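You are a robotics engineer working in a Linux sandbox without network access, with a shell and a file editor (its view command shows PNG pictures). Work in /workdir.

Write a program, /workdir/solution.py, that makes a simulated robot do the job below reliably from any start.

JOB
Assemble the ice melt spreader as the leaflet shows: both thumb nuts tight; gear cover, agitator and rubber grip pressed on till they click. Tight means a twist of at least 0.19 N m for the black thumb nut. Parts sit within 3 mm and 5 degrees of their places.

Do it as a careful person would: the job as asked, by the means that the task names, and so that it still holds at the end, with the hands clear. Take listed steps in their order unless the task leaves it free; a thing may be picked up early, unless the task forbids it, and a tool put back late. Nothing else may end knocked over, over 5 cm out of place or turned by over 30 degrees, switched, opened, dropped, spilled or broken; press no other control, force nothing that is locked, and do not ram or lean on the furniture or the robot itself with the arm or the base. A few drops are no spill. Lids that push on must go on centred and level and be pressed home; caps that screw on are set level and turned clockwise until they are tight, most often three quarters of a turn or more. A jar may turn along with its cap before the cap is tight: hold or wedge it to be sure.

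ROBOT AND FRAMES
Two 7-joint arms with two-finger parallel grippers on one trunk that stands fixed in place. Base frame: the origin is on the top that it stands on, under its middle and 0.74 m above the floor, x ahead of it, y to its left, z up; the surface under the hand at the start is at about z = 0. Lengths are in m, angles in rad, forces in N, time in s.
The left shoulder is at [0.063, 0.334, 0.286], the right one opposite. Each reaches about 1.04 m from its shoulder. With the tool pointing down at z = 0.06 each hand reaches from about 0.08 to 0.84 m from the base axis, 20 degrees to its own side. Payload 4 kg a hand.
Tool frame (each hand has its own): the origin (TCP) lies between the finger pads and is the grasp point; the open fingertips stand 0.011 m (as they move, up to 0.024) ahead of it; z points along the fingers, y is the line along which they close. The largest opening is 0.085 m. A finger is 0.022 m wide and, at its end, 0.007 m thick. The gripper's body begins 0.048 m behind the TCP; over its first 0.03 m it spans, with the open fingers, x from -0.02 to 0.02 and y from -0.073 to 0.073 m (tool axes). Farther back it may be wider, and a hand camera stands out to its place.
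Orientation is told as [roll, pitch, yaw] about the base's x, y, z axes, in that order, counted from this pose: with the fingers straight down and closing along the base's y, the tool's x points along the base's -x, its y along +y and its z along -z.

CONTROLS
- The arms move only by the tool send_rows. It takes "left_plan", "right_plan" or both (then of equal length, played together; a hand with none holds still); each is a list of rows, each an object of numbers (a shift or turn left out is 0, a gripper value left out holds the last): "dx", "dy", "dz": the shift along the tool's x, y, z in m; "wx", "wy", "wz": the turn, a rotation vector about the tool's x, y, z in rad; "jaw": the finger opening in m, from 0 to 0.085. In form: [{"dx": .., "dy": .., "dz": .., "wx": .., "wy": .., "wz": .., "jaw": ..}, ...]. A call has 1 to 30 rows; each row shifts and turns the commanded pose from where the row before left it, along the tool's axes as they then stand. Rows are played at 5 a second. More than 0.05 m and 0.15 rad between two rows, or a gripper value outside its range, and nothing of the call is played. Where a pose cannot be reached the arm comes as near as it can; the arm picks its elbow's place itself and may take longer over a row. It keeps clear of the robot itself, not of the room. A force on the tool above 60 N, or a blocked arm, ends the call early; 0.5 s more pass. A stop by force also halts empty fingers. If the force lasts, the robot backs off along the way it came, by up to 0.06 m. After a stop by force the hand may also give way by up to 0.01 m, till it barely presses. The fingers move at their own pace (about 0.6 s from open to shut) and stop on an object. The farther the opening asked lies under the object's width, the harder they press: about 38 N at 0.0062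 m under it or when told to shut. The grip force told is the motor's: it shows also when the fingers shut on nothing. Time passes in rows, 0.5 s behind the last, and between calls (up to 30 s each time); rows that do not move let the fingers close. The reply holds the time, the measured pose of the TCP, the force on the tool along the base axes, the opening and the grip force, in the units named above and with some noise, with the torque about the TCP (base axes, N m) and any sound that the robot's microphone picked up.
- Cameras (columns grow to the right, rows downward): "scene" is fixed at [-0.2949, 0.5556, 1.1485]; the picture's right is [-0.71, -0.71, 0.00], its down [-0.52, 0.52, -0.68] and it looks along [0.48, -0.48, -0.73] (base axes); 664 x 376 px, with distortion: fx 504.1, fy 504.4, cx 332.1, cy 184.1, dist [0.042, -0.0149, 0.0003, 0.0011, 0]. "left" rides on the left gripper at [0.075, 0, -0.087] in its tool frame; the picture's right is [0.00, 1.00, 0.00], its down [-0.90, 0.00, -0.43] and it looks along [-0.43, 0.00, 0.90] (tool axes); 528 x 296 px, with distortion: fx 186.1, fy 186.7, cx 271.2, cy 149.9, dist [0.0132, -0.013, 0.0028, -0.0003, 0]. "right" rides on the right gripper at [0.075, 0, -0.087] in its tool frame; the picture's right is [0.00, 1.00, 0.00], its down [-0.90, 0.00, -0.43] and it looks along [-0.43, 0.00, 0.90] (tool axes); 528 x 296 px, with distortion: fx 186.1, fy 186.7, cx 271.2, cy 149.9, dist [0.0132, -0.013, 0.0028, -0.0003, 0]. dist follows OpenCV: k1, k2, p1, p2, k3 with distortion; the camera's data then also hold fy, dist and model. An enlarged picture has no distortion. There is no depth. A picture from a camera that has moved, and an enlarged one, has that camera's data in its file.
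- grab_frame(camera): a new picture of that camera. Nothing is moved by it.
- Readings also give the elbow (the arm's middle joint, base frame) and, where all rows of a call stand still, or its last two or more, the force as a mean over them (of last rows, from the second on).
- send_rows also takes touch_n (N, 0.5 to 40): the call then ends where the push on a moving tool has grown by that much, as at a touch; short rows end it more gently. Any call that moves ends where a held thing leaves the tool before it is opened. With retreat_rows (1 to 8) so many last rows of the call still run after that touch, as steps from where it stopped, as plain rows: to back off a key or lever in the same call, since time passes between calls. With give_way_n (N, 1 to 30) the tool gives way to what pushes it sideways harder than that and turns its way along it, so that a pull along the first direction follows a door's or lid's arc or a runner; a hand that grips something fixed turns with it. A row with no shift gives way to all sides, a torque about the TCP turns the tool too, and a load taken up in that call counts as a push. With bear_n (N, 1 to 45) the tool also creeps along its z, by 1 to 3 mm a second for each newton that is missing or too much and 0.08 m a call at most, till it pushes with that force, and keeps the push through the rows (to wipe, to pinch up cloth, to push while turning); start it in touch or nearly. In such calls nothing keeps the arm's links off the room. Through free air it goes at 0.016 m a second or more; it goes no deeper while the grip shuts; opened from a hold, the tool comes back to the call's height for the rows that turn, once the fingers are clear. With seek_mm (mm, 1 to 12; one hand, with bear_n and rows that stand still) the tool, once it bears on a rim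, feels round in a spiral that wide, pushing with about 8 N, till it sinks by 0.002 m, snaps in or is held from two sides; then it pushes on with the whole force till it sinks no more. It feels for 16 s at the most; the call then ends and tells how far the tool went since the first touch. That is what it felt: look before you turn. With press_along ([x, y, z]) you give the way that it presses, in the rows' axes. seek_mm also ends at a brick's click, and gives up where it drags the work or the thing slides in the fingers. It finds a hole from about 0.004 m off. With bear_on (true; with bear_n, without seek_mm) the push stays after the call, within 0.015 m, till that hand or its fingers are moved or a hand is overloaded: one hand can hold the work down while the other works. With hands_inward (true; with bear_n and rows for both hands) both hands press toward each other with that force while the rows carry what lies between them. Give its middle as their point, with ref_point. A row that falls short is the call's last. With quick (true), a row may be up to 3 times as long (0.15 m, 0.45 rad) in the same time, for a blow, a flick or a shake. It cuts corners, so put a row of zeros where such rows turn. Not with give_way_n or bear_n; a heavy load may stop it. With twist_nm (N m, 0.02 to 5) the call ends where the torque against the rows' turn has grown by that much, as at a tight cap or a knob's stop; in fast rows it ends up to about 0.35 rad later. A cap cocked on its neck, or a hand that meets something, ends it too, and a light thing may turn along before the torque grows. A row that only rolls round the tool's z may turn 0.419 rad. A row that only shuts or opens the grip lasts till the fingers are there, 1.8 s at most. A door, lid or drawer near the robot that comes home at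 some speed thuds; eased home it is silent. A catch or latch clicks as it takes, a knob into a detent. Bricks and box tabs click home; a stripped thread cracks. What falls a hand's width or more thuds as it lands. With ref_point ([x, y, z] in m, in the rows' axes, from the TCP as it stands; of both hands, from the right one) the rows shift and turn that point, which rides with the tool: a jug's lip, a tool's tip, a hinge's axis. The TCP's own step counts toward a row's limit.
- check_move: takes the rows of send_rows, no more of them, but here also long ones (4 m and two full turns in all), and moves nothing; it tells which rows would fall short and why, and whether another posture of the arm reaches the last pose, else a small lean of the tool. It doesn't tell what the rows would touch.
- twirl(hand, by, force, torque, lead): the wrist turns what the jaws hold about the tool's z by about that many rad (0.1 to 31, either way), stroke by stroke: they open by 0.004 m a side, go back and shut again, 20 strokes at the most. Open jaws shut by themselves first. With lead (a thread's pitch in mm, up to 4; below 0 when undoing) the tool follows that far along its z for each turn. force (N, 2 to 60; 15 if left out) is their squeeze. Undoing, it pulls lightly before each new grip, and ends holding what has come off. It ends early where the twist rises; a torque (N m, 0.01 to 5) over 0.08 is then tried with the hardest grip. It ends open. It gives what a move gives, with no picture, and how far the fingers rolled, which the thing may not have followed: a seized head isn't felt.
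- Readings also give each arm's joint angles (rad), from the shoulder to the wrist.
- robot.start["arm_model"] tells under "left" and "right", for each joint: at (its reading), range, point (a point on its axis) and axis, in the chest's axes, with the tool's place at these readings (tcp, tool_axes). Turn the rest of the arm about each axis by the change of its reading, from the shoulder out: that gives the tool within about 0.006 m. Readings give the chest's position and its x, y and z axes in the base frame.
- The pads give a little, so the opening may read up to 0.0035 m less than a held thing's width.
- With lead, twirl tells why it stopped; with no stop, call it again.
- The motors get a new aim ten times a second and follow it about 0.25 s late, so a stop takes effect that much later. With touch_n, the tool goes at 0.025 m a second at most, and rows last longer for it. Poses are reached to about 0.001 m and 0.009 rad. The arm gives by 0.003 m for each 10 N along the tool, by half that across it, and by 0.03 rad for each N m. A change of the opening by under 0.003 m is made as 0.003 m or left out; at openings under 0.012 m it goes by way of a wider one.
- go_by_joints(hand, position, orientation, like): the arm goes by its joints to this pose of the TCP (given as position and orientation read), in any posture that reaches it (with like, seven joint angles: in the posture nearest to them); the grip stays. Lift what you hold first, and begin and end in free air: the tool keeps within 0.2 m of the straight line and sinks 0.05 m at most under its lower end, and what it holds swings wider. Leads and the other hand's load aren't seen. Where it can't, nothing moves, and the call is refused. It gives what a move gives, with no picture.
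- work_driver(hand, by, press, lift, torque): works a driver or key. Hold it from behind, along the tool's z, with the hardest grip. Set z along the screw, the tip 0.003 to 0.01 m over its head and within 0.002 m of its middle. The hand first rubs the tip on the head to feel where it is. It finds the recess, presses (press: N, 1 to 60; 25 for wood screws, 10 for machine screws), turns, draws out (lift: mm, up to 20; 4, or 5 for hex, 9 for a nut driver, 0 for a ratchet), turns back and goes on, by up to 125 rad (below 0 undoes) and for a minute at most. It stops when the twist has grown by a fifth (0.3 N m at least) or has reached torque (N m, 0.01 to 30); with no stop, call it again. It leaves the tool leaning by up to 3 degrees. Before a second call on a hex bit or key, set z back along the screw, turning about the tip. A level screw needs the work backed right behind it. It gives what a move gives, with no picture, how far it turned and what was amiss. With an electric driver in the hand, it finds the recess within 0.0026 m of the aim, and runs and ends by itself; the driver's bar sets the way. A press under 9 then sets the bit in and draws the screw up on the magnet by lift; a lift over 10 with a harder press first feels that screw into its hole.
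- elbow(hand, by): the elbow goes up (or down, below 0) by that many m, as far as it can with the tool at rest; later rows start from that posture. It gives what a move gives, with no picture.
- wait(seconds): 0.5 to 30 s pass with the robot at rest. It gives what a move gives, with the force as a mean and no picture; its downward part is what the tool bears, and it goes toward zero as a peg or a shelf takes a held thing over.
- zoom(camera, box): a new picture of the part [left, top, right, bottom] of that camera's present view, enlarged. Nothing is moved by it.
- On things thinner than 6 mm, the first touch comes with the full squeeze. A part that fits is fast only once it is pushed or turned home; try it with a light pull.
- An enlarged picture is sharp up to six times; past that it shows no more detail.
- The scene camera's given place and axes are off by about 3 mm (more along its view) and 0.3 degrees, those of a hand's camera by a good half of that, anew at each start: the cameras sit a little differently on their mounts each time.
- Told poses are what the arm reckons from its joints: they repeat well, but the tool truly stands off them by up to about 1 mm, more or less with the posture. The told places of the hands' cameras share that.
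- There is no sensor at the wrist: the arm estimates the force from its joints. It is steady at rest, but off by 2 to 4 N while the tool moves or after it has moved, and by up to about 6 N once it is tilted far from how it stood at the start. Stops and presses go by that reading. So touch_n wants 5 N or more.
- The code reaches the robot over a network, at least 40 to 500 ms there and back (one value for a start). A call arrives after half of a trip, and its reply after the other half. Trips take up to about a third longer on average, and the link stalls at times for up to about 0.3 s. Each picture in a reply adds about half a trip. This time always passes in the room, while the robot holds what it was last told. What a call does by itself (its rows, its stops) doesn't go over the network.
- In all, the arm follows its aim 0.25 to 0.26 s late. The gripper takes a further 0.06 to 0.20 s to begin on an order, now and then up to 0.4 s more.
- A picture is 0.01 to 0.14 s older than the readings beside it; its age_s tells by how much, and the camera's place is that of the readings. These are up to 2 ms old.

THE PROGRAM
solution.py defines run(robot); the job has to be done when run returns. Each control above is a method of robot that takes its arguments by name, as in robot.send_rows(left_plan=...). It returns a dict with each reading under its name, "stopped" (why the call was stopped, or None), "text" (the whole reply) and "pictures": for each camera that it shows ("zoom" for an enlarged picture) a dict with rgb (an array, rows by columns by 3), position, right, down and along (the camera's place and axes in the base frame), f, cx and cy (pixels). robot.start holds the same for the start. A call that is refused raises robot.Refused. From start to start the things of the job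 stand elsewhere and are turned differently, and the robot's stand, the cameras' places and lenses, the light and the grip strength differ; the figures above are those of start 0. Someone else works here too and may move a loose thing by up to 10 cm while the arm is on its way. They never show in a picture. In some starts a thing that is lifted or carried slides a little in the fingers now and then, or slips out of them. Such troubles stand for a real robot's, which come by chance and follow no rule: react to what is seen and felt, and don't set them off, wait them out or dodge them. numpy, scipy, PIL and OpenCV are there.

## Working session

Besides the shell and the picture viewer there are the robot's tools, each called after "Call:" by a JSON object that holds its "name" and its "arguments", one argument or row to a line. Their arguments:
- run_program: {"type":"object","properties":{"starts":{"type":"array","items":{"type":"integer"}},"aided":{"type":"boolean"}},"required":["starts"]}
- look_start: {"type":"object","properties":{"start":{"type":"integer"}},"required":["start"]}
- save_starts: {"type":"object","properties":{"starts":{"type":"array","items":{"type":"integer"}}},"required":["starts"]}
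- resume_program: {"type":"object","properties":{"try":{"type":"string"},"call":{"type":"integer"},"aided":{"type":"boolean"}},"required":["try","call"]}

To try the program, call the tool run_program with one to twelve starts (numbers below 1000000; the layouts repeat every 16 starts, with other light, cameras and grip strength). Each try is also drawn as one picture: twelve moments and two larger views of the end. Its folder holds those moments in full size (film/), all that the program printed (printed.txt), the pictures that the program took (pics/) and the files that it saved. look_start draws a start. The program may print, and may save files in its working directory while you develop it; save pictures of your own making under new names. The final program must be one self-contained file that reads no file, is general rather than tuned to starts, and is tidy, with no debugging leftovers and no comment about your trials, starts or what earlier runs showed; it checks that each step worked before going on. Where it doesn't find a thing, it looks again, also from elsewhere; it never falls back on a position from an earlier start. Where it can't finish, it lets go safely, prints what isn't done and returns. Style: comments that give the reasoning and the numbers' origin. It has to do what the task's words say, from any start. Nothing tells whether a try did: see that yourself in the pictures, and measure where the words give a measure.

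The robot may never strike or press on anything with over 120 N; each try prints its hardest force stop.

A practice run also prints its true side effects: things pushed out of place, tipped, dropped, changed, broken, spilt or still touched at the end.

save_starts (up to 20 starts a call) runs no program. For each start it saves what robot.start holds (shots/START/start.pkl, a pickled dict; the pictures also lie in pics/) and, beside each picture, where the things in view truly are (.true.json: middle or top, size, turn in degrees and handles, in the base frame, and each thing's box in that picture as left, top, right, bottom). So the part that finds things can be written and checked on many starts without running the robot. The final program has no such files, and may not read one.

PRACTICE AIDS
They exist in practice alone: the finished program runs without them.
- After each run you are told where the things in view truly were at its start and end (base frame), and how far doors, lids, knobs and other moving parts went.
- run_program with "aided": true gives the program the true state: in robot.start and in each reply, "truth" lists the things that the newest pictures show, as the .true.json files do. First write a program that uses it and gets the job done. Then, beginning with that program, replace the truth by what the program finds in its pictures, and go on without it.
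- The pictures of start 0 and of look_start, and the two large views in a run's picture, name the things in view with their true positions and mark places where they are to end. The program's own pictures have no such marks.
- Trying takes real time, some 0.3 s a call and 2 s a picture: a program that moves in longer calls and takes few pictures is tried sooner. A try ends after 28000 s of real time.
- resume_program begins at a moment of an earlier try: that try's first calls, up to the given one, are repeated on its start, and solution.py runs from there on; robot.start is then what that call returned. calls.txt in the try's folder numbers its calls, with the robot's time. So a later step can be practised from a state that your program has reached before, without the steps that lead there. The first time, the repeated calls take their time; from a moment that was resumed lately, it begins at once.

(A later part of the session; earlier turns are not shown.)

View /tmp/a.png

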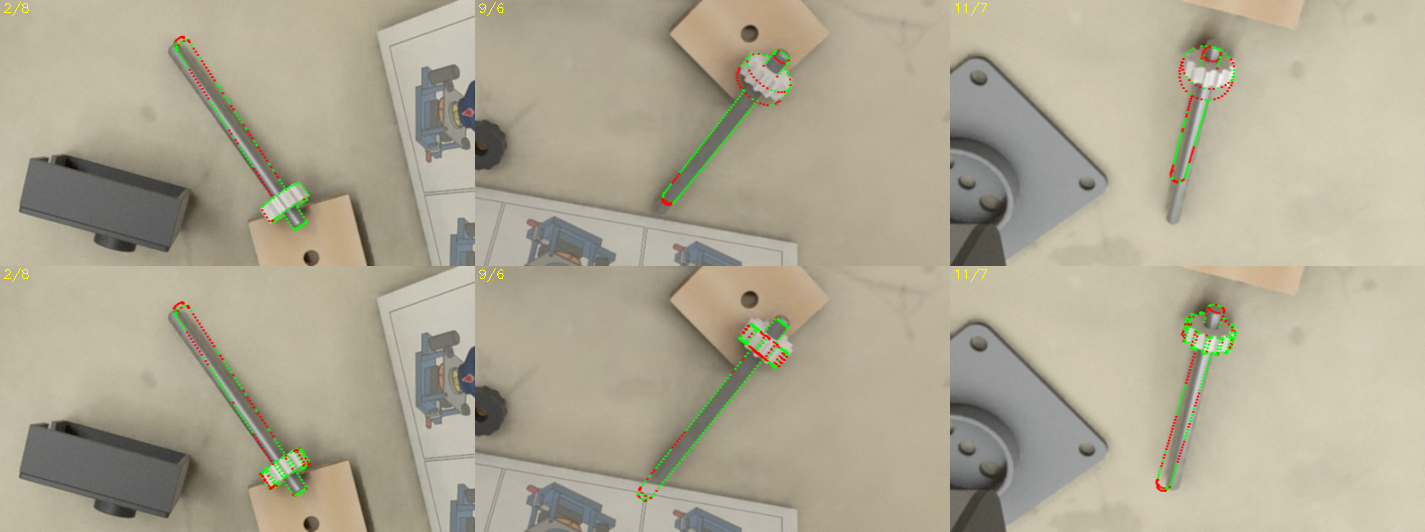

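```bash
cd /workdir; wc -l src/*; cat src/a_geom.py src/b_parts.py
```

```text
   253 src/a_geom.py
   147 src/b_parts.py
   222 src/c_vision.py
   130 src/d_arm.py
   379 src/e_motion.py
   235 src/f_table.py
   245 src/g_search.py
   122 src/h_plan.py
   501 src/i_steps.py
  2234 total
import collections
import contextlib
import copy
import functools
import itertools
import operator

import cv2
import numpy as np
from scipy.sparse.csgraph import dijkstra
from scipy.spatial.distance import cdist
from scipy.spatial.transform import Rotation

MM = 0.001
DEG = np.pi / 180
UP = np.array([0.0, 0.0, 1.0])
FIRST = operator.itemgetter(0)


# ---------------------------------------------------------------- poses
# A pose is a 4 x 4 matrix; lengths are in metres unless they are marked MM.

def pose(rotation=None, position=(0, 0, 0)):
    T = np.eye(4)
    if rotation is not None:
        T[:3, :3] = rotation
    T[:3, 3] = position
    return T


def shift(x=0.0, y=0.0, z=0.0):
    return pose(None, (x, y, z))


def turn(x=0.0, y=0.0, z=0.0):
    """The pose that turns by this rotation vector."""
    return pose(cv2.Rodrigues(np.array([x, y, z], float))[0])


def inv(T):
    return pose(T[:3, :3].T, -T[:3, :3].T @ T[:3, 3])


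def apply(T, points):
    return np.asarray(points, float) @ T[:3, :3].T + T[:3, 3]


def rotvec(T):
    return Rotation.from_matrix(T[:3, :3]).as_rotvec()


def norm(v):
    return float(np.linalg.norm(v))


def unit(v):
    return v / (np.linalg.norm(v, axis=-1, keepdims=True) + 1e-12)


def wrap(angle, period=2 * np.pi):
    return (angle + period / 2) % period - period / 2


def heading(T):
    """The direction of a pose's x axis, seen from above."""
    return float(np.arctan2(T[1, 0], T[0, 0]))


def lean(T):
    """The angle between a pose's z axis and the vertical."""
    return float(np.arccos(np.clip(T[2, 2], -1, 1)))


def upright(x, y, yaw=0.0, z=0.0):
    return shift(x, y, z) @ turn(z=yaw)


def nudge(T, twist, frame):
    """T, shifted along and turned about the axes of frame (three shifts, three turns)."""
    return frame @ shift(*twist[:3]) @ turn(*twist[3:]) @ inv(frame) @ T


def raised(T, height):
    return shift(z=height) @ T


def spun(T, angle, centre):
    """T, turned about the vertical through centre."""
    return nudge(T, (0, 0, 0, 0, 0, angle), shift(*centre))


def between(A, B, share):
    """The pose that lies this share of the way from A to B."""
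    T = A @ turn(*(share * rotvec(inv(A) @ B)))
    T[:3, 3] = A[:3, 3] + share * (B[:3, 3] - A[:3, 3])
    return T


# ---------------------------------------------------------------- shapes

class Shape:
    """A rigid thing made of tubes along its z axis and of boxes, given in millimetres.

    The solids tell what the thing hides and what it fills; the edges are what is looked for
    in pictures."""

    def __init__(self, spacing=2.0):
        self.spacing = spacing
        self.tubes = np.zeros((0, 6))       # x, y, z0, z1, outer radius, inner radius
        self.boxes = np.zeros((0, 2, 3))    # lower and upper corner
        self.points = np.zeros((0, 3))
        self.tangents = np.zeros((0, 3))
        self.rounds = []                    # round walls, whose outline depends on the viewpoint
        self.tags = []  # DEV

    def _edge(self, points, tangents):
        self.points = np.vstack([self.points, points * MM])
        self.tangents = np.vstack([self.tangents, unit(tangents)])

    def _along(self, length):
        count = max(2, int(length / self.spacing))
        return (np.arange(count) + 0.5) / count

    def line(self, a, b):
        a, b = np.array(a, float), np.array(b, float)
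        share = self._along(norm(b - a))[:, None]
        self._edge(a + share * (b - a), np.tile(b - a, (len(share), 1)))
        self.tags += [('line', tuple(a), tuple(b))] * len(share)  # DEV
        return self

    def loop(self, x0, x1, y0, y1, z, trim=0.0):
        """A level rectangle of edges that leaves out its rounded corners."""
        for y in (y0, y1):
            self.line((x0 + trim, y, z), (x1 - trim, y, z))
        for x in (x0, x1):
            self.line((x, y0 + trim, z), (x, y1 - trim, z))
        return self

    def ring(self, r, z, at=(0, 0)):
        a = 2 * np.pi * self._along(max(2 * np.pi * r, 20 * self.spacing))
        c, s = np.cos(a), np.sin(a)
        self._edge(np.c_[at[0] + r * c, at[1] + r * s, z + 0 * a], np.c_[-s, c, 0 * a])
        self.tags += [('ring', r, z, at)] * len(a)  # DEV
        return self

    def tube(self, r, z0, z1, at=(0, 0), hole=0.0, top=None, wall=True):
        """A cylinder or, with another radius at the top, a cone; a cone is filled with slices."""
        top = r if top is None else top
        levels = np.linspace(0, 1, 2 + int(abs(top - r) / 3))
        for lo, hi in zip(levels, levels[1:]):
            outer = r + (top - r) * (lo if top > r else hi)
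            inner = hole and hole + outer - r
            row = [*at, z0 + lo * (z1 - z0), z0 + hi * (z1 - z0), outer, inner]
            self.tubes = np.vstack([self.tubes, np.array(row) * MM])
        if wall:
            self.rounds.append((np.array(at) * MM, z0 * MM, z1 * MM, r * MM, top * MM, self._along(z1 - z0)))
        return self

    def box(self, x0, x1, y0, y1, z0, z1):
        corners = np.sort([[x0, y0, z0], [x1, y1, z1]], axis=0) * MM
        self.boxes = np.concatenate([self.boxes, corners[None]])
        return self

    def edges(self, eye):
        """Edge points and their directions for a viewer at eye, all in the shape's own frame."""
        points, tangents = [self.points], [self.tangents]
        self.last_tags = list(self.tags)  # DEV
        for at, z0, z1, r0, r1, share in self.rounds:
            d = eye[:2] - at
            reach = r0 + (r1 - r0) * (eye[2] - z0) / (z1 - z0)
            if abs(reach) > 0.95 * norm(d):
                continue
            for side in (-1, 1):
                a = np.arctan2(d[1], d[0]) + side * np.arccos(reach / norm(d))
                out = np.array([np.cos(a), np.sin(a)])
                lo, hi = np.r_[at + r0 * out, z0], np.r_[at + r1 * out, z1]
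                points.append(lo + share[:, None] * (hi - lo))
                tangents.append(np.tile(unit(hi - lo), (len(share), 1)))
                self.last_tags += [('wall', round(r0 / MM, 2), round(z0 / MM, 1), round(z1 / MM, 1), tuple(np.round(at / MM, 1)))] * len(share)  # DEV
        return np.vstack(points), np.vstack(tangents)

    def hides(self, points, eye, grow=-0.4 * MM):
        """Which lines of sight from points to eye pass through the solids, grown by so much."""
        p, d = points[:, None, :], (eye - points)[:, None, :] + 1e-12
        hidden = np.zeros(len(points), bool)
        if len(self.boxes):
            a, b = (self.boxes[:, 0] - grow - p) / d, (self.boxes[:, 1] + grow - p) / d
            enter, leave = np.minimum(a, b).max(2), np.maximum(a, b).min(2)
            hidden |= (np.maximum(enter, 0) < np.minimum(leave, 1)).any(1)
        if len(self.tubes):
            x, y, z0, z1, outer, inner = self.tubes.T
            a, b = (z0 - grow - p[..., 2]) / d[..., 2], (z1 + grow - p[..., 2]) / d[..., 2]
            enter, leave = np.maximum(np.minimum(a, b), 0), np.minimum(np.maximum(a, b), 1)
            px, py, dx, dy = p[..., 0] - x, p[..., 1] - y, d[..., 0], d[..., 1]

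            def radius(t):
                return np.hypot(px + t * dx, py + t * dy)

            nearest = np.clip(-(px * dx + py * dy) / (dx * dx + dy * dy), enter, leave)
            farthest = np.maximum(radius(enter), radius(leave))
            hidden |= ((enter < leave) & (radius(nearest) < outer + grow)
                       & ((farthest > inner - grow) | (inner == 0))).any(1)
        return hidden

    def distance(self, points):
        """How far points lie from the solids (zero inside them)."""
        p = points[:, None, :]
        best = np.full(len(points), np.inf)
        if len(self.boxes):
            out = np.maximum(np.maximum(self.boxes[:, 0] - p, p - self.boxes[:, 1]), 0)
            best = np.sqrt((out * out).sum(2).min(1))
        if len(self.tubes):
            x, y, z0, z1, outer, inner = self.tubes.T
            r = np.hypot(p[..., 0] - x, p[..., 1] - y)
            across = np.maximum(np.maximum(r - outer, inner - r), 0)
            along = np.maximum(np.maximum(z0 - p[..., 2], p[..., 2] - z1), 0)
            best = np.minimum(best, np.hypot(across, along).min(1))
        return best

    def solids(self):
        """For each solid, some points on its outside."""
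        a = np.arange(12) * np.pi / 6
        return [np.array(list(itertools.product(*box.T))) for box in self.boxes] + [
            np.vstack([np.c_[x + r * np.cos(a), y + r * np.sin(a), z + 0 * a]
                       for z in np.linspace(z0, z1, 2 + int((z1 - z0) / 0.02))]) for x, y, z0, z1, r, _ in self.tubes]

    def outline(self):
        """Some points spread over the shape's outside."""
        points = np.vstack(self.solids())
        return points[np.unique(np.round(points / (8 * MM)), axis=0, return_index=True)[1]]


class Group:
    """Several shapes that are treated as one, each at its pose, which may also flatten it."""

    def __init__(self, members):
        self.members = [(shape, T, np.linalg.inv(T)) for shape, T in members]

    def edges(self, eye):
        found = [(shape.edges(apply(back, eye)), T) for shape, T, back in self.members]
        return np.vstack([apply(T, p) for (p, _), T in found]), np.vstack([t @ T[:3, :3].T for (_, t), T in found])

    def hides(self, points, eye, grow=-0.4 * MM):
        hidden = np.zeros(len(points), bool)
        for shape, _, back in self.members:
            hidden[~hidden] = shape.hides(apply(back, points[~hidden]), apply(back, eye), grow)
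        return hidden

    def distance(self, points):
        return np.min([shape.distance(apply(back, points)) for shape, _, back in self.members], axis=0)

    def outline(self):
        return np.vstack([apply(T, shape.outline()) for shape, T, _ in self.members])


# ---------------------------------------------------------------- the parts
# Sizes in millimetres, measured on the parts. The body's origin is on the table under the spindle's
# bushing; its x axis points to the crank. A part that stands has its origin at its foot.

POSTS = [(-52, -40), (-52, 40), (52, -40), (52, 40)]
STUDS = [(-52, -40), (52, 40)]
GRIP_POST = (-104, 0)


def body_shape():
    s = Shape(2.5).box(-63, 71, -49, 49, 1, 21).box(-123, -63, -18, 18, 1, 21)
    for at in POSTS:
        s.tube(5.8, 50, 110, at).tube(6.5, 21, 50, at, wall=False).ring(5.8, 110, at)
        if at in STUDS:
            s.tube(4, 110, 121, at).ring(4, 120.8, at).ring(3.1, 122, at)
        else:
            s.tube(3.8, 110, 116.5, at).ring(3.8, 116.4, at)
    s.tube(8.8, 30, 109, GRIP_POST).ring(7, 111.3, GRIP_POST)
    # The gearbox's walls and the fork, each with a notch for the crank's axle.
    for y in (-1, 1):
        s.box(-26, 40, 27 * y, 31 * y, 21, 56).box(35.5, 40, 4.5 * y, 31 * y, 21, 56)
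        s.box(65.3, 70.4, 4.5 * y, 10 * y, 21, 56).loop(65.3, 70.4, 4.6 * y, 10 * y, 56)
        s.line((35.4, 7 * y, 55.8), (35.4, 26 * y, 55.8)).line((39.8, 7 * y, 55.8), (39.8, 30 * y, 55.8))
        s.line((-22, 27 * y, 55.8), (35, 27 * y, 55.8)).line((-26, 31 * y, 55.4), (39, 31 * y, 55.4))
    s.box(-26, -22.5, -31, 31, 21, 56).box(35.5, 40, -5, 5, 21, 46).box(65.3, 70.4, -5, 5, 21, 46)
    s.line((-22.5, -26, 55.8), (-22.5, 26, 55.8)).line((-26.2, -30, 55.8), (-26.2, 30, 55.8))
    return s.tube(7.8, 21, 35, hole=4.6, wall=False).ring(7.8, 35).ring(5.3, 35)


def spindle_shape(teeth=True):
    s = Shape(2.0).tube(3.95, 19, 114).tube(3.95, 0, 10).tube(10, 10, 19, wall=False).ring(3.9, 19.2)
    s.tube(3.95, 114, 117, top=2.8, wall=False).ring(4, 114).ring(2.8, 117)
    s.spacing = 0.8
    for a in np.arange(12) * np.pi / 6 if teeth else []:
        corners = apply(turn(z=a), [(9.9, -1.6, 19), (12.6, -0.75, 19), (12.6, 0.75, 19), (9.9, 1.6, 19)])
        for start, end in zip(corners, corners[1:]):
            s.line(start, end)
    return s


def crank_shape():
    """z runs along the axle from the gear's outer face, x along the arm to the knob."""
    s = Shape(1.5).tube(19, 0, 5.5, wall=False).tube(4, 5.5, 62)
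    s.tube(6.9, 14, 19).ring(6.9, 14).ring(6.9, 19).tube(6.9, 26, 47).ring(6.7, 26).ring(6.7, 46.8)
    s.box(-5.5, 41, -5.4, 5.4, 62, 66).line((-5.5, -4, 63), (-5.5, 4, 63))
    for y, z in itertools.product((-5.3, 5.3), (62.4, 65.6)):
        s.line((-4, y, z), (28, y, z))
    return s.tube(7.6, 69, 88, (36, 0)).tube(7.6, 88, 91, (36, 0), top=5.6).ring(5.6, 91, (36, 0))


def cover_shape():
    """Its origin lies under the boss; the slot for the crank's axle is on +x."""
    s = Shape(2.0).box(-29, 43.4, -34, 34, 24, 26).loop(-29, 43.4, -34, 34, 25.8, 2).loop(-29, 43.4, -34, 34, 0, 2)
    s.box(-29, -27, -34, 34, 0, 26).box(41.4, 43.4, -34, 34, 0, 26)
    s.box(-29, 43.4, 32, 34, 0, 26).box(-29, 43.4, -34, -32, 0, 26)
    for x, y in itertools.product((-28.8, 43.2), (-33.8, 33.8)):
        s.line((x, y, 1), (x, y, 25))
    return s.tube(10.9, 26, 36, hole=4.5).ring(10.8, 35.8).ring(4.8, 35.8)


def spinner_shape():
    s = Shape(2.0).tube(44, 0, 2.5, wall=False).ring(44, 2.3)
    s.tube(10, 2.5, 22, hole=4.3).ring(9.9, 21.8).ring(4.3, 22)
    s.box(-43.5, 43.5, -1, 1, 2, 10.5).box(-1, 1, -43.5, 43.5, 2, 10.5)
    for a, b in itertools.product((-1, 1), (-1, 1)):
        s.line((12 * a, b, 10.5), (43 * a, b, 10.5)).line((b, 12 * a, 10.5), (b, 43 * a, 10.5))
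    return s


def deck_shape():
    s = Shape(2.5).box(-62, 62, -50, 50, 0, 4).loop(-62, 62, -50, 50, 3.8, 8)
    s.tube(28.5, 4, 17, hole=26).ring(28.6, 16.8).ring(26, 16.8).ring(4.8, 4.2)
    for at in POSTS:
        s.ring(4.55, 4.2, at)
    return s


def nut_shape():
    """The brass insert shows from below only."""
    return Shape(1.0).tube(12.4, 0, 15, hole=4).ring(12.4, 14.8).ring(4.3, 15).ring(12.1, 0).ring(7.6, 0)


def flow_disc_shape():
    s = Shape(1.5).tube(25, 0, 3, wall=False).ring(25.1, 2.8).ring(4.85, 3, (0, 17)).ring(4.85, 3, (0, -17))
    return s.tube(8.3, 3, 19, hole=4.3).ring(8.3, 18.8).ring(4.5, 19)


def agitator_shape():
    s = Shape(1.0).tube(8.4, 0, 18).ring(8.1, 17.7).ring(8.4, 0.3).box(-22, 22, -1.5, 1.5, 0.5, 7.2)
    for a, y, z in itertools.product((-1, 1), (-1.5, 1.5), (0.8, 7.1)):
        s.line((10 * a, y, z), (21.5 * a, y, z))
    return s


def grip_shape():
    """Its origin is the middle of the open end."""
    s = Shape(2.0).tube(14.7, 0, 86.2, hole=10).tube(14.3, 86.2, 89.5, top=11.6)
    return s.ring(14.4, 0).ring(10, 0).ring(14.3, 86.2).ring(11.6, 89.4)


def hopper_shape():
    s = Shape(3.0).tube(32, 0, 14, hole=29.3).tube(32, 14, 54.5, hole=29.3, top=62).tube(62, 54.5, 80, hole=59)
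    return s.ring(61.9, 79.9).ring(58.9, 80).ring(58.6, 58.2).ring(53.8, 58).ring(32.1, 0).ring(29.4, 0)


def sieve_shape():
    s = Shape(3.0).tube(58, 0, 3, hole=53, wall=False).tube(8, 4, 24).ring(7.8, 23.8)
    for r in (58.1, 52.7, 42.9, 40.9, 31.9, 30, 20.8):
        s.ring(r, 3.6)
    for a, side in itertools.product(np.arange(12) * np.pi / 6, (-1, 1)):
        s.line(*apply(turn(z=a), [(22, side, 3.6), (52, side, 3.6)]))
    return s


def holder_shape():
    s = Shape(2.0).box(-28, 28, -28, 28, 0, 15).loop(-27.8, 27.8, -27.8, 27.8, 14.8, 2).loop(-28, 28, -28, 28, 0, 2)
    for x, y in itertools.product((-27.8, 27.8), repeat=2):
        s.line((x, y, 1), (x, y, 14))
    return s


def rest_shape():
    """The crank's axle lies along x in the notches of the two uprights."""
    s = Shape(2.0).box(-27, 27, -26, 26, 0, 4).loop(-27, 27, -26, 26, 4, 1)
    for x, y in itertools.product((-9, 21.3), (-1, 1)):
        s.box(x - 2.3, x + 2.3, 5 * y, 16 * y, 4, 54).box(x - 2.3, x + 2.3, 0, 5 * y, 4, 46)
        s.loop(x - 2.3, x + 2.3, 5.5 * y, 16 * y, 54).line((x - 2.3, 16 * y, 6), (x - 2.3, 16 * y, 53))
        s.line((x + 2.3, 16 * y, 6), (x + 2.3, 16 * y, 53))
    return s


def leaflet_shape():
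    """The leaflet's board leans back along +x; it is filled with steps that stay just behind its face."""
    s = Shape(12.0).line((-95, -210, 3), (-95, 210, 3)).line((48, -210, 264), (48, 210, 264))
    for x in np.arange(-92, 50, 10):
        s.box(x, 97, -208, 208, 0, (x + 95) * 1.8)
    return s.line((-95, -210, 3), (48, -210, 264)).line((-95, 210, 3), (48, 210, 264))


def trunk_shape():
    """The robot's middle post, in the base frame: a foot, a plate and a pole that leans backward."""
    s = Shape().tube(54, 0, 60).box(-110, 55, -26, 26, 60, 112)
    for z in range(100, 900, 50):
        s.tube(28, z, z + 50, (-20 - 0.25 * (z - 75), 0))
    return s
```

```bash
cd /workdir; cat src/c_vision.py src/d_arm.py
```

```text
# ---------------------------------------------------------------- fitting shapes to pictures

EDGE_FLOOR = 0.008      # tone step per pixel that the cameras' grain alone does not reach
SURE = 0.5              # share of its edges that a shape must show to count as seen; chance gives up to 0.4


class Camera:
    """A pinhole camera (x right, y down, z ahead) with the shapes that ride in front of it."""

    def __init__(self, T, f, centre, size, screens=()):
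        self.pose, self.f, self.screens = T, float(f), list(screens)
        self.centre, self.size = np.array(centre, float), np.array(size)

    @property
    def eye(self):
        return self.pose[:3, 3]

    def project(self, points):
        local = (points - self.eye) @ self.pose[:3, :3]
        return self.centre + self.f * local[..., :2] / np.maximum(local[..., 2:], 1e-3)

    def pixel(self, point):
        """The width of a pixel at this point."""
        return max((point - self.eye) @ self.pose[:3, 2], 0.02) / self.f

    def on_level(self, pixels, z):
        """Where the rays through pixels meet the level z."""
        rays = (np.atleast_2d(pixels) - self.centre) / self.f
        rays = np.c_[rays, np.ones(len(rays))] @ self.pose[:3, :3].T
        return self.eye + rays * (z - self.eye[2]) / np.minimum(rays[:, 2:], -1e-3)

    def inside(self, pixels, border=3):
        return ((pixels >= border) & (pixels <= self.size - 1 - border)).all(-1)

    def clear(self, points, others=()):
        """Which points lie in the picture with neither the robot nor other things before them."""
        seen = self.inside(self.project(points))
        for shape, T in [*self.screens, *others]:
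            back = inv(T)
            seen[seen] = ~shape.hides(apply(back, points[seen]), apply(back, self.eye), 0.7 * MM)
        return seen

    def edges(self, shape, T, others=()):
        """The shape's visible edge points (own frame), their pixels and their normals in the picture."""
        eye = apply(inv(T), self.eye)
        points, tangents = shape.edges(eye)
        world = apply(T, points)
        pixels = self.project(world)
        run = self.project(apply(T, points + 0.1 * MM * tangents)) - pixels
        # An edge that runs along the line of sight has no direction in the picture.
        seen = np.linalg.norm(run, axis=1) > 0.25 * 0.1 * MM / self.pixel(T[:3, 3])
        seen &= self.clear(world, others)
        seen[seen] = ~shape.hides(points[seen], eye)
        self.last_tags = [t for t, s in zip(getattr(shape, 'last_tags', []), seen) if s]  # DEV
        run = unit(run[seen])
        return points[seen], pixels[seen], np.c_[-run[:, 1], run[:, 0]]


class View(Camera):
    """One picture without distortion, taken from the pose T or else from where the robot tells."""

    def __init__(self, picture, T=None, screens=()):
        if T is None:
            axes = np.array([picture['right'], picture['down'], picture['along']], float).T
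            T = pose(Rotation.from_matrix(axes).as_matrix(), picture['position'])
        self.rgb = np.ascontiguousarray(picture['rgb'])
        # cx and cy count from a pixel's corner, OpenCV from its middle.
        cx, cy, f = picture['cx'] - 0.5, picture['cy'] - 0.5, picture['f']
        super().__init__(T, f, (cx, cy), self.rgb.shape[1::-1], screens)
        if 'dist' in picture:
            own, plain = (np.array([[f, 0, cx], [0, fy, cy], [0, 0, 1.0]]) for fy in (picture.get('fy', f), f))
            maps = cv2.initUndistortRectifyMap(own, np.array(picture['dist'], float), None, plain,
                                               self.rgb.shape[1::-1], cv2.CV_32FC1)
            self.rgb = cv2.remap(self.rgb, *maps, cv2.INTER_LINEAR, borderMode=cv2.BORDER_REPLICATE)
        # The square root gives edges on black parts a fair weight beside those on bright ones.
        self.tone = cv2.GaussianBlur(np.sqrt(self.rgb.astype(np.float32) / 255), (0, 0), 0.8)
        self._slopes = {}

    def bare(self):
        """The same picture for finding the part in the hand, which then is no screen."""
        view = copy.copy(self)
        view.screens = self.screens[:1]
        return view

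    def slopes(self, blur):
        """For eight directions, how much each pixel looks like an edge (0 to 1), spread by blur pixels."""
        blur = round(2 ** (round(2 * np.log2(max(blur, 0.7))) / 2), 2)
        if blur not in self._slopes:
            gx, gy = (cv2.Sobel(self.tone, -1, *order, scale=1 / 8) for order in ((1, 0), (0, 1)))
            maps = []
            for a in np.arange(8) * np.pi / 8:
                across = np.linalg.norm(gx * np.cos(a) + gy * np.sin(a), axis=2)
                lengthwise = np.linalg.norm(gy * np.cos(a) - gx * np.sin(a), axis=2)
                strength = np.maximum(across - 1.5 * lengthwise, 0).astype(np.float32)
                strength = strength / (strength + 2 * EDGE_FLOOR)
                maps.append(np.pad(cv2.GaussianBlur(strength, (0, 0), blur)[1:-1, 1:-1], 1))
            self._slopes[blur] = np.array(maps)
        return self._slopes[blur]

    def nearest_edges(self, pixels, normals, reach):
        """Along each normal: the offset in pixels of the likeliest edge within reach, and its strength."""
        steps = np.arange(-np.ceil(2 * reach) - 2, np.ceil(2 * reach) + 3) / 2
        profile = 0
        for side in (-1.5, 0, 1.5):
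            at = (pixels + side * normals[:, ::-1] * (1, -1))[:, None] + steps[:, None] * normals[:, None]
            profile = profile + cv2.remap(self.tone, at.astype(np.float32), None, cv2.INTER_LINEAR,
                                          borderMode=cv2.BORDER_REPLICATE) / 3
        slope = np.linalg.norm(profile[:, 2:] - profile[:, :-2], axis=2)
        before, here, after = slope[:, :-2], slope[:, 1:-1], slope[:, 2:]
        steps = steps[2:-2]
        merit = (here >= before) * (here > after) * here / (here + 3 * EDGE_FLOOR)
        merit = merit * np.exp(-(steps / reach) ** 2)
        best = np.arange(len(pixels)), merit.argmax(1)
        bend = np.minimum(before[best] - 2 * here[best] + after[best], -1e-6)
        offset = steps[best[1]] + np.clip(0.25 * (before[best] - after[best]) / bend, -0.25, 0.25)
        return offset, here[best] * (merit[best] > 0)


def twist_rows(view, world, normals, frame):
    """How far each point moves along its normal in the picture for a small twist about frame."""
    local = (world - view.eye) @ view.pose[:3, :3]
    pull = np.c_[normals, -(normals * local[:, :2]).sum(1) / local[:, 2]] * view.f / local[:, 2:]
    pull = pull @ view.pose[:3, :3].T
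    return np.c_[pull @ frame[:3, :3], np.cross(world - frame[:3, 3], pull) @ frame[:3, :3]]


def matches(view, shape, T, reach, others=()):
    """Edge points (base frame), normals, offsets to the edges found and weights, within reach metres."""
    points, pixels, normals = view.edges(shape, T, others)
    if len(points) == 0:
        return points, normals, np.zeros(0), np.zeros(0)
    reach = max(reach / view.pixel(T[:3, 3]), 1.5)
    offset, strength = view.nearest_edges(pixels, normals, reach)
    weight = (strength > EDGE_FLOOR) * strength / (strength + 3 * EDGE_FLOOR) / (1 + (2.5 * offset / reach) ** 2)
    return apply(T, points), normals, offset, weight


def trust(view, weight, T, reach):
    """Weights for a fit. Neighbouring edge points share their errors (bevels, shading), so a whole
    picture counts as some 25 measurements of 0.2 mm each, and as less while the match is rough."""
    return weight * 25 / (weight.sum() + 25) * (view.pixel(T[:3, 3]) / max(0.2 * MM, reach / 8)) ** 2


def refine(views, shape, T, freedom, frame=None, others=(), reach=2 * MM):
    """The pose near T at which the shape's edges lie on those in the views.

    freedom tells how far the thing may be off in each of the six ways of frame (by default the
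    base axes, set at the thing); 0 locks a way."""
    frame = shift(*T[:3, 3]) if frame is None else frame
    freedom = np.array(freedom, float)
    twist, start = np.zeros(6), T
    for step in np.geomspace(reach, min(reach, 0.6 * MM), 6).tolist() + [min(reach, 0.6 * MM)] * 2:
        lhs, rhs = np.eye(6), -twist
        for view in views:
            world, normals, offset, weight = matches(view, shape, T, step, others)
            rows = twist_rows(view, world, normals, frame) * freedom
            weight = trust(view, weight, T, step)
            lhs = lhs + rows.T @ (rows * weight[:, None])
            rhs = rhs + rows.T @ (offset * weight)
        twist = twist + np.linalg.solve(lhs, rhs)
        T = nudge(start, twist * freedom, frame)
    return T


def support(views, shape, T, others=()):
    """The share of the shape's visible edge points that have an edge right on them, and their number."""
    good = total = 0
    for view in views:
        _, _, offset, weight = matches(view, shape, T, 1.0 * MM, others)
        good += np.sum((weight > 0) & (np.abs(offset) < max(1.0, 0.5 * MM / view.pixel(T[:3, 3]))))
        total += len(offset)
    return good / max(total, 1), total


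def evidence(views, shape, T, others=()):
    """The edge points seen, less those missed. Unlike the share, it favours the pose that explains more."""
    share, count = support(views, shape, T, others)
    return (2 * share - 1.1) * count


def sweep(views, shape, guesses, shifts, step, others=(), keep=3):
    """The best few poses, with their scores, among all guesses tried with all shifts (spaced by step)."""
    found = []
    for T in guesses:
        score, count = np.zeros(len(shifts)), 0
        for view in views:
            points, _, normals = view.edges(shape, T, others)
            few = slice(None, None, 1 + len(points) // 250)
            points, normals = apply(T, points[few]), normals[few]
            way = np.round(np.arctan2(normals[:, 1], normals[:, 0]) / (np.pi / 8)).astype(int) % 8
            pixels = np.round(view.project(points[None] + shifts[:, None])).astype(int)
            pixels = np.clip(pixels, 0, view.size - 1)
            score += view.slopes(0.5 * step / view.pixel(T[:3, 3]))[way, pixels[..., 1], pixels[..., 0]].sum(1)
            count += len(points)
        found.append((score.max() / (count + 20), shift(*shifts[score.argmax()]) @ T))
    return sorted(found, key=FIRST, reverse=True)[:keep]


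def best_fit(views, shape, guesses, freedom, frame, others, reach=2 * MM):
    """The best of the guesses once refined, as (share of edges seen, pose). frame gives a pose's pivot."""
    found = []
    for guess in guesses:
        T = refine(views, shape, guess, freedom, frame(guess), others, reach)
        share, count = support(views, shape, T, others)
        found.append((share * count / (count + 5), T))
    return max(found, key=FIRST)


def locate(views, shape, T, freedom, frame, radius, spins=(0.0,), others=()):
    """The best fit within radius of T, turned by about one of the spins."""
    step = max(radius / 8, 1.5 * MM)
    found = sweep(views, shape, [spun(T, angle, frame(T)[:3, 3]) for angle in spins], grid(radius, step), step, others, 2)
    return best_fit(views, shape, [T] + [guess for _, guess in found], freedom, frame, others, max(step, 2 * MM))


def grid(radius, step, axes=np.eye(3)[:2]):
    """Shifts along the axes, spaced by step, within radius."""
    ticks = np.arange(-int(radius / step), int(radius / step) + 1) * step
    shifts = np.array(list(itertools.product(ticks, repeat=len(axes)))) @ np.array(axes)
    return shifts[np.linalg.norm(shifts, axis=1) <= radius * 1.001]


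# ---------------------------------------------------------------- the robot's own geometry

DOWN = pose(np.diag([-1.0, 1.0, -1.0]))     # the tool's axes at orientation [0, 0, 0]
WIDE = 0.085


def fingertip(jaw):
    """How far the fingertips stand ahead of the TCP: they swing on links of 57.5 mm."""
    return (np.sqrt(57.5 ** 2 - (min(jaw, WIDE) / MM / 2 - 5.5) ** 2) - 33.0) * MM


def finger_screen(jaw):
    """What the hand hides from its own camera."""
    half, tip = jaw / MM / 2, fingertip(jaw) / MM
    s = Shape().box(-20, 20, -75, 75, -100, -45)
    for side in (-1, 1):
        s.box(-11, 11, side * half, side * (half + 8), tip - 38, tip)
        s.box(-12, 12, side * half, side * (half + 13), tip - 38, tip - 18)
        s.box(-15, 15, side * (half + 1), side * (half + 30), tip - 60, tip - 36)
        s.box(-20, 20, side * min(half, 8), side * 70, -60, tip - 44)
    return s


def pad_shape(jaw):
    """The crisp edges of the two finger pads, by which a hand's camera finds its own mounting."""
    half, tip = jaw / MM / 2, fingertip(jaw) / MM
    s = Shape(1.0)
    for side in (-1, 1):
        s.line((-8, side * (half + 0.1), tip), (8, side * (half + 0.1), tip))
        s.line((-10.85, side * half, tip - 4), (-10.85, side * half, tip - 22))
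        for out in (1.6, 6.65):
            s.line((11, side * (half + out), tip - 5), (11, side * (half + out), tip - 36))
        for back in (3.7, 37.5):
            s.line((11, side * (half + 2.3), tip - back), (11, side * (half + 6.3), tip - back))
    return s


@functools.lru_cache(maxsize=None)
def hand_balls(jaw):
    """Balls (x, y, z, radius in the tool frame) that fill the gripper with its cameras."""
    half, tip = jaw / MM / 2, fingertip(jaw) / MM
    balls = [(0, 0, z, 40) for z in (-112, -135, -160)]
    balls += [(0, y, z, 19) for y in (-26, 0, 26) for z in (-66, -88)]
    balls += [(-42, y, z, 16) for y in (-9, 9) for z in (-90, -108)]
    balls += [(83, y, -96, 20) for y in (-8, 8)] + [(55, 0, -112, 14)]
    balls += [(68, y, -147, 17) for y in (-32, -11, 11, 32)]
    for side in (-1, 1):
        balls += [(x, side * (half + 4), tip - back, 4) for x in (-7, 0, 7) for back in (4, 11, 18, 26)]
        knuckle, crook = np.array([half + 24, tip - 50]), np.array([56 + half / 5, -62 - half / 2])
        chain = [(half + 9, tip - 34), (half + 14, tip - 43)]
        chain += [knuckle + share * (crook - knuckle) for share in (0, 0.33, 0.67, 1)]
        balls += [(x, side * y, z, 9) for x in (-6, 6) for y, z in chain]
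        balls += [(x, side * (half + 8), tip - 47, 7) for x in (-13, 13)]
    return np.array(balls) * MM


class Kinematics:
    """One arm's joints, from the model in the robot's first reply."""

    def __init__(self, model, chest):
        self.limits = np.array(model['range'], float)
        self.points = apply(chest, model['point'])
        self.axes = unit(np.array(model['axis'], float)) @ chest[:3, :3].T
        axes = Rotation.from_matrix(np.array(model['tool_axes'], float).T).as_matrix()
        self.tool = chest @ pose(axes, model['tcp'])
        # Turning every joint back by its reading gives the arm at zero: straight up.
        self.tool, self.points, self.axes = self.forward(-np.array(model['at'], float))
        self.shoulder = np.r_[self.points[0, :2], self.points[1, 2]]
        self.upper, self.fore = np.diff(self.points[1::2, 2])
        self.hand = self.tool[2, 3] - self.points[5, 2]
        self.signs = np.sign(self.axes[:, 1] + self.axes[:, 2])

    def forward(self, q):
        """The tool's pose, and a point and the direction of each joint's axis."""
        R, t = np.eye(3), np.zeros(3)
        points, axes = np.empty((7, 3)), np.empty((7, 3))
        for i in range(7):
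            points[i], axes[i] = R @ self.points[i] + t, R @ self.axes[i]
            R = R @ cv2.Rodrigues(self.axes[i] * q[i])[0]
            t = points[i] - R @ self.points[i]
        return pose(R, t) @ self.tool, points, axes

    def jacobian(self, q):
        """The tool's pose, and how it shifts and turns with each joint."""
        tool, points, axes = self.forward(q)
        return tool, np.c_[np.cross(axes, tool[:3, 3] - points), axes].T

    def rolled(self, q, angle):
        """The postures on the way as rows roll the tool in place. The robot shares a roll among all joints,
        sparing the last one a little, so that the elbow swings out by some 4 cm for each radian."""
        share = np.array([1, 1, 1, 1, 1, 1, 0.8])
        for _ in range(5):
            tool, J = self.jacobian(q)
            q = q + share * (np.linalg.pinv(J * share) @ np.r_[0, 0, 0, tool[:3, 2] * angle / 5])
            yield q

    def solve(self, T, margin=0.1):
        """The elbow-up posture (joint 3 at zero) that puts the tool at T, or None."""
        wrist = T[:3, 3] - self.hand * T[:3, 2] - self.shoulder
        span = norm(wrist)
        bend = (span ** 2 - self.upper ** 2 - self.fore ** 2) / (2 * self.upper * self.fore)
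        if not -0.9 < bend < 0.985:
            return None
        bend = np.arccos(bend)
        azimuth = np.arctan2(wrist[1], wrist[0])
        rise = np.arccos(wrist[2] / span) - np.arctan2(self.fore * np.sin(bend), self.upper + self.fore * np.cos(bend))
        rest = (inv(turn(z=azimuth) @ turn(y=rise + bend)) @ T @ inv(self.tool))[:3, :3]
        roll, flex = np.arctan2(rest[1, 2], rest[0, 2]), np.arccos(np.clip(rest[2, 2], -1, 1))
        q = np.array([azimuth, rise, 0, bend, roll, flex, np.arctan2(rest[2, 1], -rest[2, 0])]) * self.signs
        # The links are set off sideways by a few millimetres, which Newton steps take up.
        for _ in range(3):
            now, J = self.jacobian(q)
            error = np.r_[T[:3, 3] - now[:3, 3], cv2.Rodrigues(T[:3, :3] @ now[:3, :3].T)[0].ravel()]
            J = J * [1, 1, 0, 1, 1, 1, 1]
            q = q + np.linalg.solve(J.T @ J + 1e-5 * np.eye(7), J.T @ error)
        q = wrap(q)
        # The elbow's bend does not depend on where the robot puts the elbow, so it needs less margin.
        margin = margin * np.array([1, 1, 1, 0.3, 1, 1, 1])
        within = np.all((q > self.limits[:, 0] + margin) & (q < self.limits[:, 1] - margin))
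        # A wrist that is nearly straight would have to spin to follow small moves.
        return q if within and abs(q[5]) > 0.3 and norm(error) < 0.005 else None

    def link_balls(self, q):
        """The tool's pose, and balls that fill the upper arm, the forearm and the wrist."""
        tool, points, _ = self.forward(q)
        flange = apply(tool, (0, 0, -0.17))
        links = ((points[1], points[3], 9, 0.055), (points[3], points[5], 7, 0.05), (points[5], flange, 4, 0.045))
        return tool, np.vstack([np.c_[np.linspace(a, b, count), np.full(count, r)] for a, b, count, r in links])
```

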